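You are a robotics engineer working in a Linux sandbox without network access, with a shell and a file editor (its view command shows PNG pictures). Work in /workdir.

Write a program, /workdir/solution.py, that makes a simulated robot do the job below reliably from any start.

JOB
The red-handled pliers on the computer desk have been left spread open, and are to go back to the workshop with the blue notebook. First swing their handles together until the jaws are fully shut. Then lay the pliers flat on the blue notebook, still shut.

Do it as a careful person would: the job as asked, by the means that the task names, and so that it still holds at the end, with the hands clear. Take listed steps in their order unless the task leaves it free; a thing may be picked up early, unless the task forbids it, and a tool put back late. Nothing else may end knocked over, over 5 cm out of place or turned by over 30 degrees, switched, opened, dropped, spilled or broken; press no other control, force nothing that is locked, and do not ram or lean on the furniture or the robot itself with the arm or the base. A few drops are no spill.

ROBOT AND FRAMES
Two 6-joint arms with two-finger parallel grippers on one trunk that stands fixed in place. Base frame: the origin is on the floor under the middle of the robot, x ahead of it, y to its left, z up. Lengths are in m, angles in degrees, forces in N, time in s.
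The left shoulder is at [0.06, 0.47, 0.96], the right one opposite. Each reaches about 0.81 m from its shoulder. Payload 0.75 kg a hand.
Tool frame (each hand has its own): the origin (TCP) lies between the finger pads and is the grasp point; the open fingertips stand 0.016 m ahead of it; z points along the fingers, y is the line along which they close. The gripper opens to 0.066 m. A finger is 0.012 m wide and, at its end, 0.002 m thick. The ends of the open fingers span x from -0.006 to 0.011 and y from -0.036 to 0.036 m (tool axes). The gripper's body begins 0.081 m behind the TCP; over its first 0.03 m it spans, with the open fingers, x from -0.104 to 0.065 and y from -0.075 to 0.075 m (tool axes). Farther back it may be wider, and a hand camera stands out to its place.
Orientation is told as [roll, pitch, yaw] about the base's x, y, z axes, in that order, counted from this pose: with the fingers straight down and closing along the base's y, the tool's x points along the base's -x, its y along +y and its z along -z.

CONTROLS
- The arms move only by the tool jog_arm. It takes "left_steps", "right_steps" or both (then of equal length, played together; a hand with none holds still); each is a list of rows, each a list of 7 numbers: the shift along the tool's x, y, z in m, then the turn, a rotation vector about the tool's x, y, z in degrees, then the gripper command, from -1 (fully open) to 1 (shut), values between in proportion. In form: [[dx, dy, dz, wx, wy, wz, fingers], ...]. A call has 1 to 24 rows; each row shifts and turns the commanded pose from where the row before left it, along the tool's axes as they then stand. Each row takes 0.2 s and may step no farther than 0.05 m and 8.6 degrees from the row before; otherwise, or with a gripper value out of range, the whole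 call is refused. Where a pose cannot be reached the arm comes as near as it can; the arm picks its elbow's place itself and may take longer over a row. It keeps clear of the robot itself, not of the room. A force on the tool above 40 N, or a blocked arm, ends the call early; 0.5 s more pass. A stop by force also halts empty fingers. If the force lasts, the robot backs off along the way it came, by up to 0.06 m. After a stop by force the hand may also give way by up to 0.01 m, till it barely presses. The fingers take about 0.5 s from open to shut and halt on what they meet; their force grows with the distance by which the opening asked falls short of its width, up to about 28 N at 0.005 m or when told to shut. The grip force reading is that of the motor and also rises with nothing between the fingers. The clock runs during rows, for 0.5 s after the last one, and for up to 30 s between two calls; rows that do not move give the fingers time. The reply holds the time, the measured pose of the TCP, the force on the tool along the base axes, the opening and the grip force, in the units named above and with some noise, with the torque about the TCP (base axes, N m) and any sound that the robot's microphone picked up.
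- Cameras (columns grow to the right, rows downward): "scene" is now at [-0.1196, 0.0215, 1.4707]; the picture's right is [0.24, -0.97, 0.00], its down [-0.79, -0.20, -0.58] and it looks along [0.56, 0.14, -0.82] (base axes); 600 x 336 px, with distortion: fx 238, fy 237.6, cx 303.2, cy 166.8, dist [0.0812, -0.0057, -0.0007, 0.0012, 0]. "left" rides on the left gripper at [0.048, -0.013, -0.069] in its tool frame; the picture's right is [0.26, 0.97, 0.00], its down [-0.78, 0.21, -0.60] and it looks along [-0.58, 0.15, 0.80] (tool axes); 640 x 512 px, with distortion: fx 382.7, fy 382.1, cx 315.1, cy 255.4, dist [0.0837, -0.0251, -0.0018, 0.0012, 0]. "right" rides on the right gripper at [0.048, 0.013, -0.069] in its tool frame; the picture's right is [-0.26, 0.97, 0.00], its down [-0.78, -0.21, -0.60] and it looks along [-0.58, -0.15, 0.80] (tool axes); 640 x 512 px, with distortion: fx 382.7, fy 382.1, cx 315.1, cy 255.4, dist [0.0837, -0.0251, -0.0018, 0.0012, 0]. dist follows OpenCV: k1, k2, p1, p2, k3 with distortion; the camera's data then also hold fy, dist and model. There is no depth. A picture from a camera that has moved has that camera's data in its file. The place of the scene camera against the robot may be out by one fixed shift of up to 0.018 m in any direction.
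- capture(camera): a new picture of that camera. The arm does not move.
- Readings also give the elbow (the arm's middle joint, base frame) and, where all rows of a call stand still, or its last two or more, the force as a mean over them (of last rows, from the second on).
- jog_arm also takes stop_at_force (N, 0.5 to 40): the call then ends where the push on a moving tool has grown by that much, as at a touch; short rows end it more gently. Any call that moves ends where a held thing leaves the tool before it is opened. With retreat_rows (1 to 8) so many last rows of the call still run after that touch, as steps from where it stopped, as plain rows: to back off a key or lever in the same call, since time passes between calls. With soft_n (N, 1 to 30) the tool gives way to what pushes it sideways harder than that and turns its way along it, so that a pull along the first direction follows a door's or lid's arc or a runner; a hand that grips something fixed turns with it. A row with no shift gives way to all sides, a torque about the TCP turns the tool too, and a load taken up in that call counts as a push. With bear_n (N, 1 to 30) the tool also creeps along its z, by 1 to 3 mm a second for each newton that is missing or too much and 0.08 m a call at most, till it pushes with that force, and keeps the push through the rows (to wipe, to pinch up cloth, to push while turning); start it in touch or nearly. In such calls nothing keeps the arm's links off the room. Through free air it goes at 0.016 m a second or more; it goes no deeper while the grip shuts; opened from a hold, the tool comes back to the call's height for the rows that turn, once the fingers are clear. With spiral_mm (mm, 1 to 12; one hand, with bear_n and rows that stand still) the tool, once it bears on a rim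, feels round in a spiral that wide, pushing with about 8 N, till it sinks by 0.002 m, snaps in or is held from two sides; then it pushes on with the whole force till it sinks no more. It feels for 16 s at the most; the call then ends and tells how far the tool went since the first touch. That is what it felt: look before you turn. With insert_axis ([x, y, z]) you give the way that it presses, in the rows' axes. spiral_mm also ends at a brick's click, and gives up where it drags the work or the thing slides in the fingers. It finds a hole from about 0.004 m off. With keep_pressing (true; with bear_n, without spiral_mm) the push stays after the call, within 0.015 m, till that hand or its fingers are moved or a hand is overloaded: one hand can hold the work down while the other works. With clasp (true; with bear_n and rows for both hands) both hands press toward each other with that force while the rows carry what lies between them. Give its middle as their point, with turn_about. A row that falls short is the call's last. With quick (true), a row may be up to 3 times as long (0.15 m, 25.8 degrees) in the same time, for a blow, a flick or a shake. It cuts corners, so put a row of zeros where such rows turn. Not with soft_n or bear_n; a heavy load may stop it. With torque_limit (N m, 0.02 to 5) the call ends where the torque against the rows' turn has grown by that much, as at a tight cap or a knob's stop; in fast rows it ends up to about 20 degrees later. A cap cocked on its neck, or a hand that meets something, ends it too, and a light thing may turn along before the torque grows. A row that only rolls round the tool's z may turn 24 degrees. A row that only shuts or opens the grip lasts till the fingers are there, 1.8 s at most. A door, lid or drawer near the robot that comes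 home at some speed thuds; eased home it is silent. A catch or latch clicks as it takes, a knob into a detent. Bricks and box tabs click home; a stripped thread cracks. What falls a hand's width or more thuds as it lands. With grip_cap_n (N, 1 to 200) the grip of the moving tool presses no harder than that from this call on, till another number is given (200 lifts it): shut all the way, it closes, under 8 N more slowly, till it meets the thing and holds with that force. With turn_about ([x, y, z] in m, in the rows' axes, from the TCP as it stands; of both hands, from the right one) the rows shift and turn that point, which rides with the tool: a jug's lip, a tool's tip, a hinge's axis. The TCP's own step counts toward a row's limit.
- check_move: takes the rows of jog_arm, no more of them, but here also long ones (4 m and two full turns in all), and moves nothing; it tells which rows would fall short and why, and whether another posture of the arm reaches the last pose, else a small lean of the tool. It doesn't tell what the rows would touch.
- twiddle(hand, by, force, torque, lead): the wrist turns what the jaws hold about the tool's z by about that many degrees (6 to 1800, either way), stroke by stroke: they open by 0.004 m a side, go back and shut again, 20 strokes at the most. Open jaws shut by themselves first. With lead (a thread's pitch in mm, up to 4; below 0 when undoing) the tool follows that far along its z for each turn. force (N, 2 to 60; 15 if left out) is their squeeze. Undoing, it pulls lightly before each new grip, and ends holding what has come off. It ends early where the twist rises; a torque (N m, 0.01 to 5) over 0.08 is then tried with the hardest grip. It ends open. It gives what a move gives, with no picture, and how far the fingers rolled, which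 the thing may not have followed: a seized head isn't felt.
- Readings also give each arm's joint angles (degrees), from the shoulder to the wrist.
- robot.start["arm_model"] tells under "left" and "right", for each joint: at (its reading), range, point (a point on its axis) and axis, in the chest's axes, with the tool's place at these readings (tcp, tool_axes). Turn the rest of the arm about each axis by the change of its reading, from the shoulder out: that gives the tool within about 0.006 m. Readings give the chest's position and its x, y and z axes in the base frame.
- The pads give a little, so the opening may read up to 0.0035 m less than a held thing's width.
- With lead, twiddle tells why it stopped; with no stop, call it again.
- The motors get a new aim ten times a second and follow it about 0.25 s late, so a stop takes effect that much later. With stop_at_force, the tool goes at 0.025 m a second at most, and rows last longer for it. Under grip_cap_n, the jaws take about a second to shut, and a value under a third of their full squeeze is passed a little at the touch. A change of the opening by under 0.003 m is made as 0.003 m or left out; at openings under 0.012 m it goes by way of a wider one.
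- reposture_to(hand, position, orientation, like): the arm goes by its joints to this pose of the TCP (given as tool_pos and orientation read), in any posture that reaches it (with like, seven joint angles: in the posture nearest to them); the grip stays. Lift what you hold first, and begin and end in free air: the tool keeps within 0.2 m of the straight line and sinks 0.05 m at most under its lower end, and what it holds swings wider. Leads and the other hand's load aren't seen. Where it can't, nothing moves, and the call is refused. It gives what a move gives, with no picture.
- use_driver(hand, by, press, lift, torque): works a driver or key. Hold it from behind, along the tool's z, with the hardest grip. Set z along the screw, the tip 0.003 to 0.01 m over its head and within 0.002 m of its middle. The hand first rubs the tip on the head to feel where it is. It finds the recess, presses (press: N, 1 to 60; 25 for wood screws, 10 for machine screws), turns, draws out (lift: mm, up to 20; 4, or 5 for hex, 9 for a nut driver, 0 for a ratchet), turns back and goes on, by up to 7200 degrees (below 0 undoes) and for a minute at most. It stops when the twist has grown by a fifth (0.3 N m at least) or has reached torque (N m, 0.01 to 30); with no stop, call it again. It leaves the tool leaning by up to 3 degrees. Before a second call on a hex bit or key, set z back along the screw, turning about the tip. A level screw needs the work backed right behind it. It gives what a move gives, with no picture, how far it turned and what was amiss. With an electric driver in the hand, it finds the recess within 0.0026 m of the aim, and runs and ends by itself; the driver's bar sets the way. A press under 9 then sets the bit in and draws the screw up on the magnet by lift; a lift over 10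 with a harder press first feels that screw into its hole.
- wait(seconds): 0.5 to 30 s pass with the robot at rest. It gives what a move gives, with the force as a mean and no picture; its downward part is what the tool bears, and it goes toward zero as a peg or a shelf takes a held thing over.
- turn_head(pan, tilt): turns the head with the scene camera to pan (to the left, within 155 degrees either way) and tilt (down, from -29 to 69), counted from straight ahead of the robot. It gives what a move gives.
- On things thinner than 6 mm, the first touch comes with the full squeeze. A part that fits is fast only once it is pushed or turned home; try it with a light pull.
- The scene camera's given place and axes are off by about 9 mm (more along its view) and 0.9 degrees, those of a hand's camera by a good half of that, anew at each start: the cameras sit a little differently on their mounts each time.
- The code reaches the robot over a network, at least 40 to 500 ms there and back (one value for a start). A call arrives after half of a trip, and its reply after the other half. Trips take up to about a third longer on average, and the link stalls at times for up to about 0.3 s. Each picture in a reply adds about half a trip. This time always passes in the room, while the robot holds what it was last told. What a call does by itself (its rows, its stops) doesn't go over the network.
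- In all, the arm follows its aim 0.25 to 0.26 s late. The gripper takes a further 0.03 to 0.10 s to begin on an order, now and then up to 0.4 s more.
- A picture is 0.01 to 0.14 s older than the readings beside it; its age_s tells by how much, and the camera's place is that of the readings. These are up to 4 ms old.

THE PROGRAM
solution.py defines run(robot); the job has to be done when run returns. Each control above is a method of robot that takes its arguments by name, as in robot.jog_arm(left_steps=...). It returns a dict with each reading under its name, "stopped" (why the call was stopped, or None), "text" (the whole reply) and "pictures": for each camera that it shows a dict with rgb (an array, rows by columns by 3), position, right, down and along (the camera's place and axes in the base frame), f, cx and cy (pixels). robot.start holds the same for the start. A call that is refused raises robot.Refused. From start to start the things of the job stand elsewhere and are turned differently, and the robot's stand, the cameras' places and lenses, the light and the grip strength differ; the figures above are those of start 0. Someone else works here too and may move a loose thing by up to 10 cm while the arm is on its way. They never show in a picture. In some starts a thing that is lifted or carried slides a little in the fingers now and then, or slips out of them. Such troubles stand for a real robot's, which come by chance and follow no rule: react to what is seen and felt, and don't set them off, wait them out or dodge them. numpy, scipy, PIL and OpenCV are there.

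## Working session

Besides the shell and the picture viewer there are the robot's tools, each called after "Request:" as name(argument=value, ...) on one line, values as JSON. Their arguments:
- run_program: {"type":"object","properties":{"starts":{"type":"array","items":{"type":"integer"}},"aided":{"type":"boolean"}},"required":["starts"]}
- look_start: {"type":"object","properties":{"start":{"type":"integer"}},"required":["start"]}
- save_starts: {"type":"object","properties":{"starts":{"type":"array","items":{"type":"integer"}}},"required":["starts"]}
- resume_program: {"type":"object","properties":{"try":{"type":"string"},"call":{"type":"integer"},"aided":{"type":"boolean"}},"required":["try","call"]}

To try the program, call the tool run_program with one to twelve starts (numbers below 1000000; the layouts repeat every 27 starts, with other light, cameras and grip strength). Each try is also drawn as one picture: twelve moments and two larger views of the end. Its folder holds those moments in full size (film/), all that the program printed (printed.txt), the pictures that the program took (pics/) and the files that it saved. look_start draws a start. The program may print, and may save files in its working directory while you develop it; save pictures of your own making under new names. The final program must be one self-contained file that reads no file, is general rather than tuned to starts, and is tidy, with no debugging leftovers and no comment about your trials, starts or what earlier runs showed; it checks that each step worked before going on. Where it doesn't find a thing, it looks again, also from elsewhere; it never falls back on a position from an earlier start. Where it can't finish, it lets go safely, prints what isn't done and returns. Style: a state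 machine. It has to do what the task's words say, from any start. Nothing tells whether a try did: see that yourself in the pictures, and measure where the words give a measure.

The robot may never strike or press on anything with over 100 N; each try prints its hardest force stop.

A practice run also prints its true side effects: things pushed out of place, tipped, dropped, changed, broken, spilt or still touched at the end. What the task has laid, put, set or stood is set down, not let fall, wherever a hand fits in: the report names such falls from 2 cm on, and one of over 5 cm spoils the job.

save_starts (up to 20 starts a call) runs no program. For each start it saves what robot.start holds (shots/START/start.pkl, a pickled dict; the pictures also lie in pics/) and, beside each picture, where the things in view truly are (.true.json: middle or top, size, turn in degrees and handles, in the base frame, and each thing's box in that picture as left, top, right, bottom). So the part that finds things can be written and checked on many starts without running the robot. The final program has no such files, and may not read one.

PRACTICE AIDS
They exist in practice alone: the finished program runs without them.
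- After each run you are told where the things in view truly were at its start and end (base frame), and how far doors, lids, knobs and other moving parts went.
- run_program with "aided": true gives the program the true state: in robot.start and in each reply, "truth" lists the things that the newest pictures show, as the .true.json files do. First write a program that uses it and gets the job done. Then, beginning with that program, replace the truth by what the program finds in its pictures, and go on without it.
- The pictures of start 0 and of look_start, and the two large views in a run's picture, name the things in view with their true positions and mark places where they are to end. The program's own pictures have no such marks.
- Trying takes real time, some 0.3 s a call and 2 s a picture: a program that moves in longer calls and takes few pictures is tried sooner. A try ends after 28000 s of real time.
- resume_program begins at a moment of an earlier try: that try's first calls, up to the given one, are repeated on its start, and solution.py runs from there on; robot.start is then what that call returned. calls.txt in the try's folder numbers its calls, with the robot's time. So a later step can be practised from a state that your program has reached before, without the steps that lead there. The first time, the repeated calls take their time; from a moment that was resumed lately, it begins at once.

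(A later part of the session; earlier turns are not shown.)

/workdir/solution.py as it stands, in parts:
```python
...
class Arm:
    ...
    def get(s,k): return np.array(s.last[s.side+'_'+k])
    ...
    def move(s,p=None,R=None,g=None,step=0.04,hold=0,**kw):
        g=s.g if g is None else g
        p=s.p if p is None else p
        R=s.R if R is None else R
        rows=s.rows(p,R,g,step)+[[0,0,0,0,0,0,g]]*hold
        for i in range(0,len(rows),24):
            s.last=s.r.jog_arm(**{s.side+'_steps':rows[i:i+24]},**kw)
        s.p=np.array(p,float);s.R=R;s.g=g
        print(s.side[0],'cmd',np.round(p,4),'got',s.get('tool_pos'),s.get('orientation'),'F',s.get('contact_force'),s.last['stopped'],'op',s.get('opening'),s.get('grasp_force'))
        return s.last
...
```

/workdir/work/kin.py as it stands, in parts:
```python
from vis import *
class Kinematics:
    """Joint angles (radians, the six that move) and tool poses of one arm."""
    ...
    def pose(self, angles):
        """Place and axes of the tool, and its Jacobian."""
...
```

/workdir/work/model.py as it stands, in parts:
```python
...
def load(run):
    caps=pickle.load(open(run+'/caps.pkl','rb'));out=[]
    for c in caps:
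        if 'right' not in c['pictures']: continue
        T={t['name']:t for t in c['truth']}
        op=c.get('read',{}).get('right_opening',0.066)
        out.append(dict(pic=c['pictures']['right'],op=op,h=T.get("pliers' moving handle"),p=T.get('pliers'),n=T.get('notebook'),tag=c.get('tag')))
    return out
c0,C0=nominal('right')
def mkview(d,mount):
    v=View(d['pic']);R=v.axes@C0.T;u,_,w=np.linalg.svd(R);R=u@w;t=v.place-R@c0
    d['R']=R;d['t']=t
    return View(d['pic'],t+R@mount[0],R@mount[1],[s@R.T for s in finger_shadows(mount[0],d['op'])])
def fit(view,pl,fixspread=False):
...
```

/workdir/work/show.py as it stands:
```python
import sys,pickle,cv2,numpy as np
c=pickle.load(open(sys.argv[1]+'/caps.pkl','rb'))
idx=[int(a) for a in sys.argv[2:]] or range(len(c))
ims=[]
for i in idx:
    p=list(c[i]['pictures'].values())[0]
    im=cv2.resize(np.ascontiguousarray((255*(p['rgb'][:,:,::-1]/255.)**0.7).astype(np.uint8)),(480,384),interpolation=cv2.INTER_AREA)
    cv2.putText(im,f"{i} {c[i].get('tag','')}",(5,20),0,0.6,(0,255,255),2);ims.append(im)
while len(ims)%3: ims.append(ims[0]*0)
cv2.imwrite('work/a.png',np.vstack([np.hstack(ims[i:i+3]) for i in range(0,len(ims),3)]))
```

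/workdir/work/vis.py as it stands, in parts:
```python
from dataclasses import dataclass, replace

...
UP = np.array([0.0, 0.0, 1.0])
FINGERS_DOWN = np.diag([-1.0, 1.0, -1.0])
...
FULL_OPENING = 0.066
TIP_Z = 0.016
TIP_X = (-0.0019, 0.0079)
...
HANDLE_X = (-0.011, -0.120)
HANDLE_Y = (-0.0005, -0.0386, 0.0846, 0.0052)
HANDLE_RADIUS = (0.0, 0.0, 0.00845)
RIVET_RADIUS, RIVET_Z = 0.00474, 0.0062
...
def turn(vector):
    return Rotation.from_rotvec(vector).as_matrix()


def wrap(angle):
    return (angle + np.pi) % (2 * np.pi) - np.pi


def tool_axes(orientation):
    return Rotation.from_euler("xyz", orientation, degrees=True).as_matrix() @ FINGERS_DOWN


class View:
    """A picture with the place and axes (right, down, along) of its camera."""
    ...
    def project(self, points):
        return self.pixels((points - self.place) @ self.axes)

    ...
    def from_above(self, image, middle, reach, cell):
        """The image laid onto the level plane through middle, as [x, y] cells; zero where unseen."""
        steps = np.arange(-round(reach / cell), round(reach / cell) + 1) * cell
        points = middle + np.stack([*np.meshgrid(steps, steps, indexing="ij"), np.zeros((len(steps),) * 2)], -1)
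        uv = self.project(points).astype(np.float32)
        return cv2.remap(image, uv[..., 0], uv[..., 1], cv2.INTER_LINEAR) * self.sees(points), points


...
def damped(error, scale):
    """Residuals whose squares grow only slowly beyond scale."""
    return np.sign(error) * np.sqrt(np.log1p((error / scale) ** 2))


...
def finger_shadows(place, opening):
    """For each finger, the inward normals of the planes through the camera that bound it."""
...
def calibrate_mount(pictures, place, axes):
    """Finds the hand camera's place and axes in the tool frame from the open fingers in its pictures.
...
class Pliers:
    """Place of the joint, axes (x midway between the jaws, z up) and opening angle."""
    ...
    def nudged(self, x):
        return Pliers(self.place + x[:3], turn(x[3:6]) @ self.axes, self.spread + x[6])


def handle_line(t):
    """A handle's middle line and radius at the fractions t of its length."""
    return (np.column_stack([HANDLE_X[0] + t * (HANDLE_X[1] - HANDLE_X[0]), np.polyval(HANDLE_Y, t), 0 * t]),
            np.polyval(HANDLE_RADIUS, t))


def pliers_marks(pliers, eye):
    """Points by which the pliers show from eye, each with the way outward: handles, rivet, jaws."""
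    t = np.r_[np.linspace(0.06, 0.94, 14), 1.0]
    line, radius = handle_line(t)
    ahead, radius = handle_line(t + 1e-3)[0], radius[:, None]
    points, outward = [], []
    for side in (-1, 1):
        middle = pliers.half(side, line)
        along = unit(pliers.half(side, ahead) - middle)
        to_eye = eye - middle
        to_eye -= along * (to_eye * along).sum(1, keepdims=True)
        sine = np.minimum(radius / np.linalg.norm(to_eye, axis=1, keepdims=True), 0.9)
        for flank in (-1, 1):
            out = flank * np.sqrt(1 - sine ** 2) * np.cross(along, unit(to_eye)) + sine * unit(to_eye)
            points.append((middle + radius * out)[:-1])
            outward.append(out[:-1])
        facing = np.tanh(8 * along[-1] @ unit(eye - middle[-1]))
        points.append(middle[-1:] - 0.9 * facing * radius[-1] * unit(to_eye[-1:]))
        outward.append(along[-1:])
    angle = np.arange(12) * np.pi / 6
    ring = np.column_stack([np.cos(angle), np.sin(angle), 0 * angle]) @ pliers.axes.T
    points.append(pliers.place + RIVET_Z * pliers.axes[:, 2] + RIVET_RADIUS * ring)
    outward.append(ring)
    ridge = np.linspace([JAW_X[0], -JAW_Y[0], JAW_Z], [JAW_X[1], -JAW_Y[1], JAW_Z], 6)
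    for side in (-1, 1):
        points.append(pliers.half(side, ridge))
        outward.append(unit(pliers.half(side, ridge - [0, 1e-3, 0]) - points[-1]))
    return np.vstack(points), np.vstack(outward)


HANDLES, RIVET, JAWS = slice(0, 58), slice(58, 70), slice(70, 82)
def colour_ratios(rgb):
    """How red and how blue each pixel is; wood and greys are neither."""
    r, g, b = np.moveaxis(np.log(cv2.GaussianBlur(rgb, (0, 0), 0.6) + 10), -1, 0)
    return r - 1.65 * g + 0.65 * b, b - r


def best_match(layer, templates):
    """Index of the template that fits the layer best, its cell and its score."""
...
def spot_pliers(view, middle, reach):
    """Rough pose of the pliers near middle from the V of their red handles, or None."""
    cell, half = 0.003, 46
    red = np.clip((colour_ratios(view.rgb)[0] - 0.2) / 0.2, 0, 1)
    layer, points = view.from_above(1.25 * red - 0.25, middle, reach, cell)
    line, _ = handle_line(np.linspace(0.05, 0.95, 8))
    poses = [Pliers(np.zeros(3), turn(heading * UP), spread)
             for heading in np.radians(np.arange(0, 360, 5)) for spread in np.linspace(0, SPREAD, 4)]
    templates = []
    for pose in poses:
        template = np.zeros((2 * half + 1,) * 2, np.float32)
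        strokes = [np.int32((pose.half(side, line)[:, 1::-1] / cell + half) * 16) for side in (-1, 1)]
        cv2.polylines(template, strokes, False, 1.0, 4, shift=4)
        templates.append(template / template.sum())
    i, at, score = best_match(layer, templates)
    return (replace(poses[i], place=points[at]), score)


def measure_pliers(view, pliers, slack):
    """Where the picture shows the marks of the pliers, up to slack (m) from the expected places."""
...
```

```bash
cd /workdir; cat >> work/vis.py <<'EOF'


NOTEBOOK_SIZE = np.array([0.210, 0.155])


@dataclass
class Notebook:
    """Middle of the cover and direction of its long side."""
    middle: np.ndarray
    heading: float


def notebook_layer(view, middle, reach, cell):
    """From above: +1 where the picture shows the blue cover, -1 where it shows bare wood, else 0."""
    red, blue = colour_ratios(view.rgb)
    lit = np.clip((view.rgb[..., 1] - 25) / 20, 0, 1)
    wood = np.clip((-blue - 0.2) / 0.15, 0, 1) * (red < 0.2) * lit
    return view.from_above(np.float32(np.clip((blue - 0.35) / 0.25, 0, 1) - wood), middle, reach, cell)


def spot_notebook(view, middle, reach):
    """The notebook near middle with the share of its cover that shows."""
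    cell = 0.003
    half = int(np.linalg.norm(NOTEBOOK_SIZE) / 2 / cell) + 2
    layer, points = notebook_layer(view, middle, reach, cell)
    steps = np.arange(-half, half + 1) * cell
    grid = np.stack(np.meshgrid(steps, steps, indexing="ij"), -1)
    headings = np.radians(np.arange(0, 180, 2))
    templates = []
    for heading in headings:
        inward = (NOTEBOOK_SIZE / 2 - np.abs(grid @ turn(heading * UP)[:2, :2])).min(-1)
        templates.append(np.float32(np.clip(0.5 + inward / 0.012, 0, 1) * cell ** 2 / NOTEBOOK_SIZE.prod()))
    i, at, score = best_match(layer, templates)
    return Notebook(points[at], headings[i]), score
EOF
cat > work/t3.py <<'EOF'
import sys,pickle,json,time;sys.path.insert(0,'work')
from model import *
np.set_printoptions(linewidth=200,suppress=True)
D=load('runs/006_start0')
st=pickle.load(open('shots/0/start.pkl','rb'))['pictures']['right']
t=time.time();mount=calibrate_mount([st,D[0]['pic']],c0,C0);print((mount[0]-c0)@C0,mount[2],time.time()-t)
for d in D:
    t=time.time();v=mkview(d,mount);pl,sc=spot_pliers(v,np.array([.42,-.1,.763]),0.15);t1=time.time();pl=fit(v,pl)
    print(round(sc,2),pl.place.round(4),np.degrees(pl.heading).round(1),pl.axes[:,2].round(3),np.degrees(pl.spread).round(1),round(t1-t,2),round(time.time()-t1,2))
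v=mkview(D[0],mount);print(spot_notebook(v,np.array([.6,-.15,.763]),0.25))
for s in range(27):
    v=View(pickle.load(open(f'shots/{s}/start.pkl','rb'))['pictures']['scene'])
    T={t['name']:t for t in json.load(open(f'shots/{s}/pics/000_scene.true.json'))['things']}
    t=time.time();pl,sc=spot_pliers(v,np.array([.5,-.1,.762]),0.36);t1=time.time();nb,s2=spot_notebook(v,np.array([.5,-.1,.762]),0.36)
    print(s,'P %.2f'%sc,((pl.place-T["pliers' moving handle"]['pivot'])*1000)[:2].round(),np.degrees(pl.heading).round(),np.degrees(pl.spread).round(),'N %.2f'%s2,((nb.middle-T['notebook']['centre'])*1000)[:2].round(),(np.degrees(nb.heading)-T['notebook']['yaw']).round()%180-90,'%.1f %.1f'%(t1-t,time.time()-t1))
EOF
python3 work/t3.py
```

```text
[-0.00428348 -0.00563477 -0.00339509] 1.0 0.43465542793273926
0.91 [ 0.4    -0.0665  0.7604] 103.6 [ 0.069 -0.032  0.997] 25.1 0.1 0.24
0.78 [ 0.4056 -0.071   0.7669] 102.9 [ 0.028 -0.063  0.998] 25.0 0.1 0.3
0.78 [ 0.4026 -0.0735  0.764 ] 103.2 [ 0.044 -0.072  0.996] 25.2 0.1 0.27
0.83 [ 0.4011 -0.076   0.7608] 103.6 [ 0.08  -0.076  0.994] 25.2 0.09 0.27
0.57 [ 0.4026 -0.0766  0.7635] 102.9 [ 0.056 -0.073  0.996] 25.0 0.09 0.37
0.51 [ 0.4035 -0.0778  0.7634] 103.9 [ 0.029 -0.063  0.998] 26.8 0.09 0.28
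(Notebook(middle=array([ 0.603, -0.15 ,  0.763]), heading=np.float64(3.001966313430247)), 0.7019215822219849)
0 P 0.98 [27. -1.] 105.0 25.0 N 0.86 [30. -1.] -2.0 0.3 0.1
1 P 0.98 [ 3. 20.] 105.0 25.0 N 0.73 [ 4. 25.] 1.0 0.3 0.1
2 P 0.97 [23.  5.] 105.0 25.0 N 0.88 [29.  4.] 0.0 0.3 0.1
3 P 0.99 [ -4. -10.] 105.0 25.0 N 0.70 [ -5. -10.] 2.0 0.3 0.1
4 P 0.95 [23. -4.] 105.0 25.0 N 0.87 [28. -4.] -1.0 0.3 0.1
5 P 0.99 [ 15. -28.] 105.0 25.0 N 0.85 [ 23. -26.] 0.0 0.3 0.1
6 P 0.97 [11. -5.] 105.0 25.0 N 0.67 [13.  0.] 0.0 0.3 0.1
7 P 0.98 [8. 2.] 105.0 25.0 N 0.80 [10. 10.] 0.0 0.3 0.1
8 P 0.97 [-18.  -4.] 105.0 25.0 N 0.77 [-16.  -2.] 0.0 0.3 0.1
9 P 0.97 [11.  7.] 105.0 25.0 N 0.58 [19. 12.] 0.0 0.3 0.1
10 P 0.97 [ -1. -22.] 105.0 25.0 N 0.76 [  1. -20.] 0.0 0.3 0.1
11 P 0.97 [ 6. -1.] 110.0 25.0 N 0.78 [23.  4.] 0.0 0.3 0.1
12 P 0.98 [-10. -11.] 105.0 25.0 N 0.84 [-5. -6.] 0.0 0.3 0.1
13 P 0.97 [  2. -16.] 105.0 25.0 N 0.78 [  7. -14.] 0.0 0.3 0.1
14 P 0.98 [ 17. -14.] 105.0 25.0 N 0.60 [ 28. -12.] 0.0 0.3 0.1
15 P 0.98 [ 2. -4.] 105.0 25.0 N 0.84 [10.  1.] 0.0 0.3 0.1
16 P 0.98 [14. -7.] 100.0 25.0 N 0.84 [10. -5.] 0.0 0.3 0.1
17 P 0.94 [-7.  5.] 105.0 25.0 N 0.79 [-5. 10.] 0.0 0.3 0.1
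18 P 0.97 [-10.   2.] 105.0 25.0 N 0.85 [-2.  7.] 0.0 0.3 0.1
19 P 0.97 [ -7. -10.] 105.0 25.0 N 0.80 [ 1. -8.] 0.0 0.3 0.1
20 P 0.98 [5. 8.] 105.0 25.0 N 0.70 [10. 13.] 0.0 0.3 0.1
21 P 0.96 [5. 2.] 105.0 25.0 N 0.75 [ 4. 10.] 0.0 0.3 0.1
22 P 0.98 [-7.  5.] 105.0 25.0 N 0.83 [-2. 10.] 0.0 0.3 0.1
23 P 0.97 [17.  8.] 105.0 25.0 N 0.87 [25. 13.] 0.0 0.3 0.1
24 P 0.96 [-1.  5.] 105.0 25.0 N 0.84 [ 4. 10.] 0.0 0.3 0.1
25 P 0.97 [ -4. -16.] 105.0 25.0 N 0.75 [ -2. -14.] 0.0 0.3 0.1
26 P 0.97 [-25. -16.] 105.0 25.0 N 0.67 [-20. -14.] 0.0 0.3 0.1
```

```bash
cd /workdir; mkdir -p src; python3 - <<'EOF'
s=open('work/vis.py').read()
s=s.replace("HANDLE_RADIUS = (0.0, 0.0, 0.00845)","HANDLE_RADIUS = 0.00845")
s=s.replace('''    """A handle's middle line and radius at the fractions t of its length."""
    return (np.column_stack([HANDLE_X[0] + t * (HANDLE_X[1] - HANDLE_X[0]), np.polyval(HANDLE_Y, t), 0 * t]),
            np.polyval(HANDLE_RADIUS, t))''','''    """A handle's middle line at the fractions t of its length."""
    return np.column_stack([HANDLE_X[0] + t * (HANDLE_X[1] - HANDLE_X[0]), np.polyval(HANDLE_Y, t), 0 * t])''')
s=s.replace('''    line, radius = handle_line(t)
    ahead, radius = handle_line(t + 1e-3)[0], radius[:, None]
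''','''    line, ahead = handle_line(t), handle_line(t + 1e-3)
''').replace("np.minimum(radius /","np.minimum(HANDLE_RADIUS /").replace("middle + radius * out","middle + HANDLE_RADIUS * out").replace("facing * radius[-1]","facing * HANDLE_RADIUS").replace("line, _ = handle_line","line = handle_line")
s=s.replace("return (replace(poses[i], place=points[at]), score)","return replace(poses[i], place=points[at]), score")
s=s.replace('''

NOTEBOOK_SIZE''','''

def fit_pliers(view, guess, doubt):
    """Fits the pliers to a hand picture, from a guess with that doubt; None if they aren't there."""
    x = np.zeros(7)
    for slack in (0.012, 0.008, 0.005, 0.003, 0.002, 0.002):
        target, normal, found, seen = measure_pliers(view, guess.nudged(x), slack)
        if slack > 0.005:
            found[HANDLES.stop:] = False

        def errors(y):
            return ((view.project(pliers_marks(guess.nudged(y), view.place)[0]) - target) * normal).sum(1)

        x = least_squares(lambda y: np.r_[damped(errors(y)[found], 700 * slack), y / doubt], x,
                          x_scale=[0.001] * 3 + [0.01] * 4, max_nfev=12).x
    good = found & (np.abs(errors(x)) < 3)
    DBG('   fit', [(int(good[p].sum()), int(seen[p].sum())) for p in (HANDLES, RIVET, JAWS)])
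    if good[HANDLES].sum() < max(6, 0.65 * seen[HANDLES].sum()) or good[RIVET].sum() < 6:
        return None
    return guess.nudged(x)


NOTEBOOK_SIZE''')
open('src/a_vis.py','w').write(s)
k=open('work/kin.py').read().replace("from vis import *\n","\n\n")
open('src/b_arm.py','w').write(k+'''

class Stopped(Exception):
    """A move was ended early."""


class Arm:
    """One arm, moved by poses, with the friction of its soft joints made up for."""

    SAG = np.radians([0.0, -0.93, 0.2, 0.35, -0.15, -0.15])
    PLAY = np.radians([0.15, 1.22, 0.5, 0.2, 0.3, 0.3])

    def __init__(self, robot, side):
        self.robot, self.side, self.reply = robot, side, robot.start
        self.kinematics = Kinematics(robot.start["arm_model"][side], np.array(robot.start["chest position"]))
        self.lean = np.eye(3)       # turns the tool's axes as read into those that the pictures show
        self.push = np.zeros(6)     # how far the joints are told beyond what the tool rests on
        self.grip = -1.0

    def reading(self, name):
        return np.array(self.reply[f"{self.side}_{name}"], float)

    @property
    def place(self):
        return self.reading("tool_pos")

    @property
    def axes(self):
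        return self.lean @ tool_axes(self.reading("orientation"))

    @property
    def opening(self):
        return float(self.reading("opening"))

    @property
    def angles(self):
        near = np.radians(self.reading("joint angles"))[self.kinematics.moving]
        return self.kinematics.angles(self.place, self.lean.T @ self.axes, near)

    def play_rows(self, rows):
        for first in range(0, len(rows), 24):
            self.reply = self.robot.jog_arm(**{f"{self.side}_steps": rows[first:first + 24]})
            if self.reply["stopped"]:
                self.push = np.zeros(6)
                raise Stopped(self.reply["stopped"])

    def move(self, place, axes, pace=0.025, pressing=False):
        """Goes straight to the pose, by at most pace a row."""
        start, facing, angles = self.place, self.axes, self.angles
        twist = Rotation.from_matrix(axes @ facing.T).as_rotvec()
        count = int(max(1, np.ceil(np.linalg.norm(place - start) / pace), np.ceil(np.linalg.norm(twist) / (5 * pace))))
        aims, way = [angles + self.SAG + self.push], np.zeros(6)
        for part in np.linspace(0, 1, count + 1)[1:]:
            reached = self.kinematics.angles(start + part * (place - start),
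                                             self.lean.T @ turn(part * twist) @ facing, angles)
            way = np.clip(way + (reached - angles) / np.radians(0.1), -1, 1)
            angles = reached
            aims.append(angles + self.SAG + self.PLAY * way)
        aims += [aims[-1]] * 3 + [angles + self.SAG]
        poses = [self.kinematics.pose(aim)[:2] for aim in aims]
        rows = []
        for (here, along), (there, next_along) in zip(poses, poses[1:]):
            spin = Rotation.from_matrix(along.T @ next_along).as_rotvec()
            parts = int(max(np.linalg.norm(there - here) / 0.048, np.degrees(np.linalg.norm(spin)) / 8.4)) + 1
            for i in range(parts):
                shift = (there - here) @ along @ turn(spin * i / parts) / parts
                rows.append([*map(float, shift), *map(float, np.degrees(spin) / parts), self.grip])
        self.play_rows(rows)
        self.push = angles - self.angles if pressing else np.zeros(6)
        DBG('   move', place.round(4), 'off', ((self.place - place) * 1000).round(1), np.degrees(Rotation.from_matrix(self.axes @ axes.T).as_rotvec()).round(1), 'F', self.reading('contact_force'), 'op', self.opening)

    def settle(self, place, axes, within=0.0012, pace=0.025):
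        """Goes to the pose and corrects until the reading is that near."""
        for _ in range(4):
            self.move(place, axes, pace)
            if np.linalg.norm(self.place - place) < within:
                return

    def set_opening(self, opening, rows=1):
        """Moves the fingers to that opening, evenly over so many rows."""
        grips = np.linspace(1 - 2 * self.opening / FULL_OPENING, 1 - 2 * opening / FULL_OPENING, rows + 1)[1:]
        self.grip = float(np.clip(grips[-1], -1, 1))
        self.play_rows([[0.0] * 6 + [float(g)] for g in np.clip([*grips, self.grip, self.grip], -1, 1)])
''')
EOF
cat > src/c_job.py <<'EOF'


class State(Enum):
    PREPARE = auto()
    SEARCH = auto()
    APPROACH = auto()
    SQUEEZE = auto()
    LIFT = auto()
    CARRY = auto()
    LAY_DOWN = auto()
    INSPECT = auto()
    BACK_OFF = auto()
    GIVE_UP = auto()
    DONE = auto()


DESK_MIDDLE, DESK_REACH = np.array([0.5, -0.1, 0.762]), 0.36
LEFT_PARK = np.array([0.30, 0.25, 1.07])
TILT = np.radians(15)
SQUEEZE_AT = np.array([-0.0135, 0.0, -0.0035])
ROUGH = np.array([0.03, 0.03, 0.012, 0.06, 0.06, 0.3, 0.2])
CLOSE = np.array([0.01, 0.01, 0.005, 0.02, 0.02, 0.1, 0.3])
OUTLINE = np.array([[0.050, 0.0], [-0.120, 0.059], [-0.120, -0.059], [-0.07, 0.047], [-0.07, -0.047]])
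OUTLINE_MIDDLE = -0.036


def level(heading):
    return turn(heading * UP)


def grip_axes(heading, tilt):
    """Tool axes for pliers of that heading: the camera on the side of the jaws, the hand leaning over them."""
    return level(heading + np.pi) @ FINGERS_DOWN @ turn([0, -tilt, 0])


class Job:
    def __init__(self, robot):
        self.robot = robot
        self.arm = Arm(robot, "right")
        self.attempts = 0

    def scene(self):
        return View(self.robot.capture(camera="scene")["pictures"]["scene"])

    def hand_view(self):
        picture = self.robot.capture(camera="right")["pictures"]["right"]
        place, axes = self.arm.place, self.arm.axes
        shadows = [planes @ axes.T for planes in finger_shadows(self.mount[0], self.arm.opening)]
        return View(picture, place + axes @ self.mount[0], axes @ self.mount[1], shadows)

    def sight(self, doubt, relevel=False):
        view = self.hand_view()
        pliers = fit_pliers(view, self.pliers, doubt) if doubt is CLOSE else None
        if pliers is None:
            guess, score = spot_pliers(view, self.pliers.place, 0.2)
            pliers = fit_pliers(view, guess, ROUGH) if score > 0.3 else None
        if pliers is None:
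            return False
        DBG('  sight', pliers.place.round(4), np.degrees(pliers.heading).round(1), pliers.axes[:, 2].round(3), 'spread', np.degrees(pliers.spread).round(1), 'in tool', ((pliers.place - self.arm.place) @ self.arm.axes).round(4), TRUTH())
        if relevel:
            righting = turn(np.cross(pliers.axes[:, 2], UP))
            self.arm.lean = righting @ self.arm.lean
            pliers = Pliers(self.arm.place + righting @ (pliers.place - self.arm.place), righting @ pliers.axes, pliers.spread)
        self.pliers, self.view = pliers, view
        return True

    def bearing(self, place):
        reach = place - self.arm.kinematics.shoulder
        return np.arctan2(reach[1], reach[0])

    def swing_to(self, place, axes, pace=0.025):
        """Moves to the pose, turning about the vertical the way that the wrist allows."""
        def roll(at, facing):
            return wrap(np.arctan2(-facing[0, 1], facing[1, 1]) - self.bearing(at))
        start, facing = self.arm.place, self.arm.axes
        angle = roll(place, axes) - roll(start, facing) + self.bearing(place) - self.bearing(start)
        if abs(angle) > 2.5:
            self.arm.move((start + place) / 2, level(angle / 2) @ facing, pace)
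        self.arm.move(place, axes, pace)

    def prepare(self):
        left = Arm(self.robot, "left")
        left.move(LEFT_PARK, FINGERS_DOWN)
        self.arm.reply = left.reply
        picture = self.robot.start["pictures"]["right"]
        given = View(picture)
        axes = tool_axes(self.robot.start["right_orientation"])
        nominal = (given.place - self.robot.start["right_tool_pos"]) @ axes, axes.T @ given.axes
        *self.mount, share = calibrate_mount([picture], *nominal)
        DBG('mount', ((self.mount[0] - nominal[0]) @ nominal[1]).round(4), share)
        return State.SEARCH

    def search(self):
        view = self.scene()
        self.pliers, score = spot_pliers(view, DESK_MIDDLE, DESK_REACH)
        self.notebook, cover = spot_notebook(view, DESK_MIDDLE, DESK_REACH)
        self.scene_pliers = self.pliers
        DBG('scene', self.pliers.place, score, self.notebook, cover)
        return State.APPROACH

    def grip_pose(self, back=0.0):
        axes = grip_axes(self.pliers.heading, TILT)
        corner = self.pliers.place + level(self.pliers.heading) @ SQUEEZE_AT
        return corner - axes @ [TIP_X[0], 0, TIP_Z + back], axes

    def approach(self):
        heading = self.pliers.heading
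        self.swing_to(self.pliers.place + level(heading) @ [0.03, 0, 0.12], grip_axes(heading, 0))
        if not self.sight(ROUGH, relevel=True):
            return State.GIVE_UP
        heading = self.pliers.heading
        self.arm.move(self.pliers.place + level(heading) @ [0.03, 0, 0.06], grip_axes(heading, TILT))
        if not self.sight(CLOSE, relevel=True):
            return State.GIVE_UP
        self.bias = self.pliers.place - self.scene_pliers.place
        self.arm.settle(*self.grip_pose(0.022), within=0.002)
        if not self.sight(CLOSE):
            return State.GIVE_UP
        self.arm.settle(*self.grip_pose(), pace=0.008)
        if not self.sight(CLOSE):
            return State.GIVE_UP
        DBG('  residual', ((self.grip_pose()[0] - self.arm.place) @ level(self.pliers.heading) * 1000).round(1))
        return State.SQUEEZE

    def squeeze(self):
        self.arm.set_opening(0.046, rows=5)
        self.sight(CLOSE)
        self.arm.set_opening(0.036, rows=3)
        self.sight(CLOSE)
        self.arm.set_opening(0.027, rows=3)
        self.sight(CLOSE)
        self.arm.set_opening(0.0, rows=6)
        self.sight(CLOSE)
        DBG('  grip', self.arm.opening, self.arm.reading('grasp_force'))
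        return State.LIFT

    def lift(self):
        self.rest = self.pliers.place[2]
        self.held = (self.pliers.place - self.arm.place) @ self.arm.axes
        self.arm.settle(self.arm.place + 0.03 * UP, self.arm.axes, within=0.003, pace=0.01)
        self.pliers = replace(self.pliers, place=self.arm.place + self.arm.axes @ self.held)
        self.sight(CLOSE)
        self.scene()
        return State.CARRY

    def plan_spot(self):
        middle = self.notebook.middle + self.bias
        kin = self.arm.kinematics
        best = (np.inf, None, None)
        steps = np.arange(-0.04, 0.0401, 0.004)
        shifts = np.stack(np.meshgrid(steps, steps, [0.0]), -1).reshape(-1, 3)
        for heading in self.bearing(middle) + np.pi + np.radians(np.arange(-100, 101, 4)):
            joints = middle + shifts - OUTLINE_MIDDLE * level(heading)[:, 0]
            outline = (joints[:, None, :2] + OUTLINE @ level(heading)[:2, :2].T - middle[:2]) @ level(self.notebook.heading)[:2, :2]
            margin = (NOTEBOOK_SIZE / 2 - np.abs(outline)).min((1, 2))
            wrists = joints + 0.02 * UP - kin.hand_length * grip_axes(heading, TILT)[:, 2]
            slack = kin.stretch - np.linalg.norm(wrists - kin.shoulder, axis=1)
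            cost = -margin + 0.15 * np.linalg.norm(shifts, axis=1) + 0.5 * np.maximum(0.03 - slack, 0) + 10 * np.maximum(0.012 - slack, 0)
            i = cost.argmin()
            if cost[i] < best[0]:
                best = (cost[i], joints[i], heading, margin[i], slack[i])
        DBG('  plan', best[1].round(3), np.degrees(best[2]).round(), np.round(best[3:], 3))
        return best[1], best[2]

    def carry(self):
        joint, heading = self.plan_spot()
        axes = grip_axes(heading, TILT)
        goal = joint - axes @ self.held
        goal[2] = self.arm.place[2]
        self.swing_to(self.arm.place + 0.65 * (goal - self.arm.place), axes)
        self.scene()
        self.arm.settle(goal, axes, within=0.003, pace=0.015)
        self.scene()
        self.pliers = Pliers(self.arm.place + self.arm.axes @ self.held, level(heading), 0.0)
        self.sight(CLOSE)
        return State.LAY_DOWN

    def lay_down(self):
        goal, axes = self.arm.place, self.arm.axes
        for depth in np.arange(0.014, 0.045, 0.005):
            self.arm.move(goal - depth * UP, axes, pace=0.005, pressing=True)
            DBG('    ', TRUTH(True))
            if self.arm.place[2] - (goal[2] - depth) > 0.004:
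                break
        self.arm.move(self.arm.place, self.arm.axes)
        self.arm.set_opening(0.05, rows=6)
        self.arm.move(self.arm.place - 0.04 * axes[:, 2], axes, pace=0.01)
        self.arm.set_opening(FULL_OPENING)
        return State.INSPECT

    def inspect(self):
        heading = self.pliers.heading
        self.pliers.place[2] -= 0.02
        self.arm.move(self.pliers.place + level(heading) @ [0.04, 0, 0.14], grip_axes(heading, 0))
        self.sight(ROUGH)
        self.scene()
        return State.DONE


def run(robot):
    job = Job(robot)
    state = State.PREPARE
    while state not in (State.DONE, State.GIVE_UP):
        DBG(state)
        state = getattr(job, state.name.lower())()
    DBG(state)
EOF
cat > src/z_dbg.py <<'EOF'


import pickle
_LOG=[];_R={}
np.set_printoptions(suppress=True,linewidth=200)
def DBG(*a):
    _LOG.append(' '.join(map(str,a)));open('log.txt','w').write('\n'.join(_LOG)+'\n')
def TRUTH(fresh=False):
    if fresh and 'truth' in _R['robot'].start: _R['robot'].capture(camera='right')
    T={t['name']:t for t in _R.get('truth') or []}
    h=T.get("pliers' moving handle",{})
    return '| T %s %s %s %s'%(h.get('pivot'),h.get('axis'),h.get('now'),T.get('pliers',{}).get('yaw')) if h else ''
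class _Spy:
    def __init__(s,r): s.r=r;s.start=r.start;s.caps=[];s.last=r.start
    def __getattr__(s,n):
        f=getattr(s.r,n)
        def g(**k):
            o=f(**k)
            if n=='capture':
                _R['truth']=o.get('truth');o2=dict(o);o2['read']={k:v for k,v in s.last.items() if k not in('pictures','truth','text','arm_model')};o2['tag']=str(len(_LOG));s.caps.append(o2)
            elif 'right_tool_pos' in o: s.last=o
            return o
        return g
_run=run
def run(robot):
    spy=_Spy(robot);_R['robot']=spy
    try: _run(spy)
    finally: pickle.dump(spy.caps,open('caps.pkl','wb'));pickle.dump(robot.start,open('start.pkl','wb'))
EOF
sed -i 's/^from dataclasses import dataclass, replace/from dataclasses import dataclass, replace\nfrom enum import Enum, auto/' src/a_vis.py
cat > build.sh <<'EOF'
#!/bin/bash
cd /workdir
if [ "$1" = clean ]; then cat src/a_vis.py src/b_arm.py src/c_job.py | grep -v '^ *DBG(' > solution.py
else cat src/a_vis.py src/b_arm.py src/c_job.py src/z_dbg.py > solution.py; fi
python3 -c "import ast;ast.parse(open('solution.py').read())" && wc -l solution.py
EOF
chmod +x build.sh; ./build.sh
```

```text
721 solution.py
```

Request:
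run_program(starts=[5], aided=true)

```text
start 5: the program ran to its end; ended at 66 s after 46 calls; force stops 0; side effects: none; picture: runs/008_start5/film.png
truly, at the start (base frame, m): pliers' moving handle middle [0.46, -0.116, 0.762], turned to 24.9 degrees (shut 0.0, open 25.0); pliers middle [0.385, -0.114, 0.764], turned 90.0 degrees; notebook middle [0.603, -0.125, 0.756], turned 0.0 degrees; computer mouse middle [0.3, -0.21, 0.77], turned 0.0 degrees; loose cable tie middle [0.298, -0.071, 0.754]; keyboard enter key middle [0.374, 0.211, 0.774], slid to -0.0 (shut 0.0, open 0.003); loose cable tie middle [0.438, -0.025, 0.754]; loose data lead middle [0.458, 0.184, 0.778]; mouse mat middle [0.359, -0.13, 0.751], turned 0.0 degrees; computer keyboard middle [0.363, 0.263, 0.765], turned -92.0 degrees; video plug middle [0.503, 0.187, 0.758], turned -30.0 degrees; computer monitor plug middle [0.825, -0.15, 0.87], turned -90.0 degrees
truly, at the end (base frame, m): pliers' moving handle middle [0.57, -0.104, 0.772], turned to -0.0 degrees (shut 0.0, open 25.0); pliers middle [0.617, -0.138, 0.772], turned -106.0 degrees; notebook middle [0.603, -0.125, 0.756], turned 0.0 degrees; loose cable tie middle [0.428, -0.078, 0.754]; monitor power button middle [0.701, -0.02, 0.809], slid to -0.0 (shut 0.0, open 0.003); computer monitor plug middle [0.825, -0.15, 0.87], turned -90.0 degrees; loose cable tie middle [0.437, -0.025, 0.754]; mouse mat middle [0.359, -0.13, 0.751], turned 0.0 degrees; computer monitor cord middle [0.782, -0.053, 0.778]; computer mouse middle [0.3, -0.21, 0.77], turned 0.0 degrees; keyboard enter key middle [0.374, 0.211, 0.774], slid to -0.0 (shut 0.0, open 0.003); computer keyboard middle [0.363, 0.263, 0.765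], turned -92.0 degrees; loose cable tie middle [0.298, -0.071, 0.754]; loose data lead middle [0.458, 0.184, 0.778]; keyboard F3 key middle [0.445, 0.402, 0.777], slid to -0.0 (shut 0.0, open 0.003); keyboard F2 key middle [0.445, 0.422, 0.777], slid to -0.0 (shut 0.0, open 0.003)
truly, parts that move: pliers' moving handle turns from 0 (shut) to 25 (open) degrees: 24.9 at the start, 0 to 24.9 on the way, -0 at the end; keyboard enter key slides from 0 (shut) to 3 (open) mm: -0 at the start, -0 to -0 on the way, -0 at the end; keyboard F3 key slides from 0 (shut) to 3 (open) mm: -0 at the start, -0 to -0 on the way, -0 at the end; keyboard F2 key slides from 0 (shut) to 3 (open) mm: -0 at the start, -0 to -0 on the way, -0 at the end; keyboard F1 key slides from 0 (shut) to 3 (open) mm: -0 at the start, -0 to -0 on the way, -0 at the end; keyboard escape key slides from 0 (shut) to 3 (open) mm: -0 at the start, -0 to -0 on the way, -0 at the end; monitor power button slides from 0 (shut) to 3 (open) mm: -0 at the start, -0 to -0 on the way, -0 at the end; desk upper drawer slides from 0 (shut) to 362 (open) mm: 0 at the start, 0 to 0 on the way, 0 at the end
```

```bash
cd /workdir; R=$(ls -d runs/* | tail -1); cat $R/log.txt; python3 work/show.py $R
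```

```text
State.PREPARE
   move [0.3  0.25 1.07] off [-1.5 -1.8 -0.3] [-0.3  0.  -0.1] F [-1.  -0.3 -3.4] op 0.0659
mount [-0.0086 -0.0001  0.0165] 0.9411764705882353
State.SEARCH
scene [ 0.425 -0.106  0.762] 0.9933474659919739 Notebook(middle=array([ 0.626, -0.151,  0.762]), heading=np.float64(1.5707963267948966)) 0.8542412519454956
State.APPROACH
   move [ 0.4172 -0.077   0.882 ] off [ 2.9 -1.9 -6.1] [-0.9  0.5  0.2] F [-4.9 -6.  -3.2] op 0.0659
   fit [(53, 53), (12, 12), (2, 2)]
  sight [ 0.4121 -0.0755  0.7607] 101.1 [-0.001 -0.019  1.   ] spread 24.7 in tool [ 0.0068 -0.0054  0.1152] | T [0.41, -0.078, 0.764] [0.02, -0.03, 1.0] 24.9 90.0
   move [ 0.4062 -0.0483  0.8206] off [-0.7  1.1 -0. ] [ 0.1  0.  -0.4] F [ 7.6 11.1  0.4] op 0.0659
   fit [(58, 58), (11, 12), (12, 12)]
  sight [ 0.4095 -0.0768  0.763 ] 101.5 [-0.001 -0.008  1.   ] spread 24.9 in tool [-0.0141 -0.0015  0.0633] | T [0.41, -0.078, 0.764] [0.02, -0.03, 1.0] 24.9 90.0
   move [ 0.4098 -0.079   0.796 ] off [-1.9 -1.  -3.6] [-0.1  0.   0.1] F [-2.5 -3.5 -3.4] op 0.0659
   move [ 0.4098 -0.079   0.796 ] off [ 0.6 -0.3  2.1] [-0.1  0.1  0.3] F [ 0.5  0.7 -0.5] op 0.0659
   move [ 0.4098 -0.079   0.796 ] off [ 0.8  0.  -0.8] [ 0.3 -0.3 -0.4] F [10.1 14.5 -1.9] op 0.0659
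   fit [(39, 39), (11, 12), (1, 3)]
  sight [ 0.4099 -0.0754  0.7633] 101.5 [-0.002 -0.005  1.   ] spread 24.4 in tool [ 0.0117 -0.0002  0.0299] | T [0.41, -0.078, 0.764] [0.02, -0.03, 1.0] 24.9 90.0
   move [ 0.4114 -0.0828  0.7747] off [ 0.4 -3.1  1.1] [-0.2  0.   0. ] F [ 9.2 11.9 -2.6] op 0.0659
   move [ 0.4114 -0.0828  0.7747] off [-1.6  0.9  1.7] [0.1 0.1 0. ] F [-0.8  2.1 -0.2] op 0.0659
   move [ 0.4114 -0.0828  0.7747] off [ 0.9  0.6 -0.7] [ 0.  -0.  -0.1] F [ 7.   9.3 -2.8] op 0.0659
   move [ 0.4114 -0.0828  0.7747] off [-1.1 -2.7 -2.6] [-0.5  0.3  0.3] F [-5.9 -7.3 -2.6] op 0.0659
   fit [(36, 37), (8, 12), (3, 3)]
  sight [ 0.4091 -0.075   0.7628] 101.7 [-0.001 -0.007  1.   ] spread 24.2 in tool [0.0127 0.001  0.0061] | T [0.41, -0.078, 0.764] [0.02, -0.03, 1.0] 24.9 90.0
  residual [ 3.  -0.9  2.2]
State.SQUEEZE
   fit [(24, 24), (8, 12), (4, 5)]
  sight [ 0.4092 -0.0801  0.763 ] 99.4 [-0.005 -0.008  1.   ] spread 17.7 in tool [ 0.0077 -0.0002  0.0093] | T [0.41, -0.083, 0.764] [0.02, -0.03, 1.0] 18.4 91.0
   fit [(12, 13), (9, 12), (6, 9)]
  sight [ 0.4121 -0.0882  0.7607] 99.5 [-0.014 -0.01   1.   ] spread 15.1 in tool [-0.0002  0.0007  0.0144] | T [0.413, -0.09, 0.762] [0.0, -0.01, 1.0] 16.9 92.0
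   fit [(3, 5), (12, 12), (9, 10)]
   fit [(7, 7), (7, 12), (7, 8)]
  sight [ 0.4114 -0.0874  0.7621] 103.3 [-0.024  0.005  1.   ] spread -0.0 in tool [-0.0003 -0.0005  0.013 ] | T [0.413, -0.091, 0.762] [0.01, 0.01, 1.0] 0.1 103.0
  grip 0.0214 32.8
State.LIFT
   move [ 0.4112 -0.0837  0.8046] off [-1.   0.8 -5.7] [-0.4  0.5 -0.3] F [ 7.5  8.  -3.9] op 0.0214
   move [ 0.4112 -0.0837  0.8046] off [-0.6  0.1 -0.4] [ 0.2 -0.1  0.5] F [ 2.7  4.4 -3.6] op 0.0214
   fit [(7, 7), (8, 12), (8, 9)]
  sight [ 0.4112 -0.0891  0.7903] 103.9 [-0.029  0.008  1.   ] spread 0.3 in tool [-0.0017 -0.0006  0.0149] | T [0.412, -0.091, 0.792] [0.01, 0.01, 1.0] 0.1 103.0
State.CARRY
  plan [ 0.58  -0.165  0.763] 252.0 [0.015 0.041]
   move [ 0.465  -0.111   0.8042] off [-0.5 -0.1  1.6] [ 0.1 -0.  -0.2] F [ 4.4  5.2 -4.1] op 0.0214
   move [ 0.5193 -0.1384  0.8042] off [-0.2  0.1  4.4] [0.  0.  0.1] F [ 7.2  3.7 -2. ] op 0.0214
   move [ 0.5779 -0.1679  0.8042] off [ 1.2 -0.  -2.3] [ 0.2 -0.1 -0.2] F [13.6  5.6 -0.7] op 0.0214
   fit [(6, 6), (8, 12), (8, 8)]
  sight [ 0.5789 -0.1659  0.7906] -109.3 [-0.008 -0.     1.   ] spread -0.5 in tool [0.0011 0.0008 0.0113] | T [0.581, -0.166, 0.79] [0.02, -0.07, 1.0] -0.0 -106.0
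State.LAY_DOWN
   move [ 0.5791 -0.1679  0.7879] off [-3.1 -0.7 -2.7] [-0.3  0.6  0.1] F [-11.4  -4.3  -2.4] op 0.0214
     | T [0.578, -0.167, 0.773] [0.03, -0.06, 1.0] -0.0 -106.0
   move [ 0.5791 -0.1679  0.7829] off [-1.9  0.3  1.3] [-0.1  0.3  0.2] F [-10.1  -4.8  -0.5] op 0.0214
     | T [0.58, -0.166, 0.772] [0.03, -0.06, 1.0] -0.0 -106.0
   move [ 0.5791 -0.1679  0.7779] off [1.2 1.2 5.7] [ 0.2 -0.4  0.1] F [-5.2 -1.3 -0.6] op 0.0214
     | T [0.582, -0.165, 0.771] [0.02, -0.05, 1.0] -0.0 -106.0
   move [ 0.5803 -0.1667  0.7836] off [-0.1  0.   0. ] [-0.  -0.1 -0. ] F [ 9.8  4.2 -2.5] op 0.0214
   move [ 0.5765 -0.1766  0.8222] off [-1.5  0.2  0.6] [-0.1  0.  -0. ] F [-15.5  -8.   -2.1] op 0.0504
State.INSPECT
   move [ 0.5657 -0.2036  0.9106] off [0.8 3.6 2.6] [0.2 0.1 0.1] F [21.8 10.7  5.1] op 0.0659
   fit [(57, 58), (12, 12), (12, 12)]
  sight [ 0.5872 -0.1667  0.7683] -108.6 [0.005 0.01  1.   ] spread -0.3 in tool [-0.0379 -0.0089  0.145 ] | T [0.582, -0.165, 0.772] [0.0, 0.0, 1.0] -0.0 -106.0
State.DONE
```

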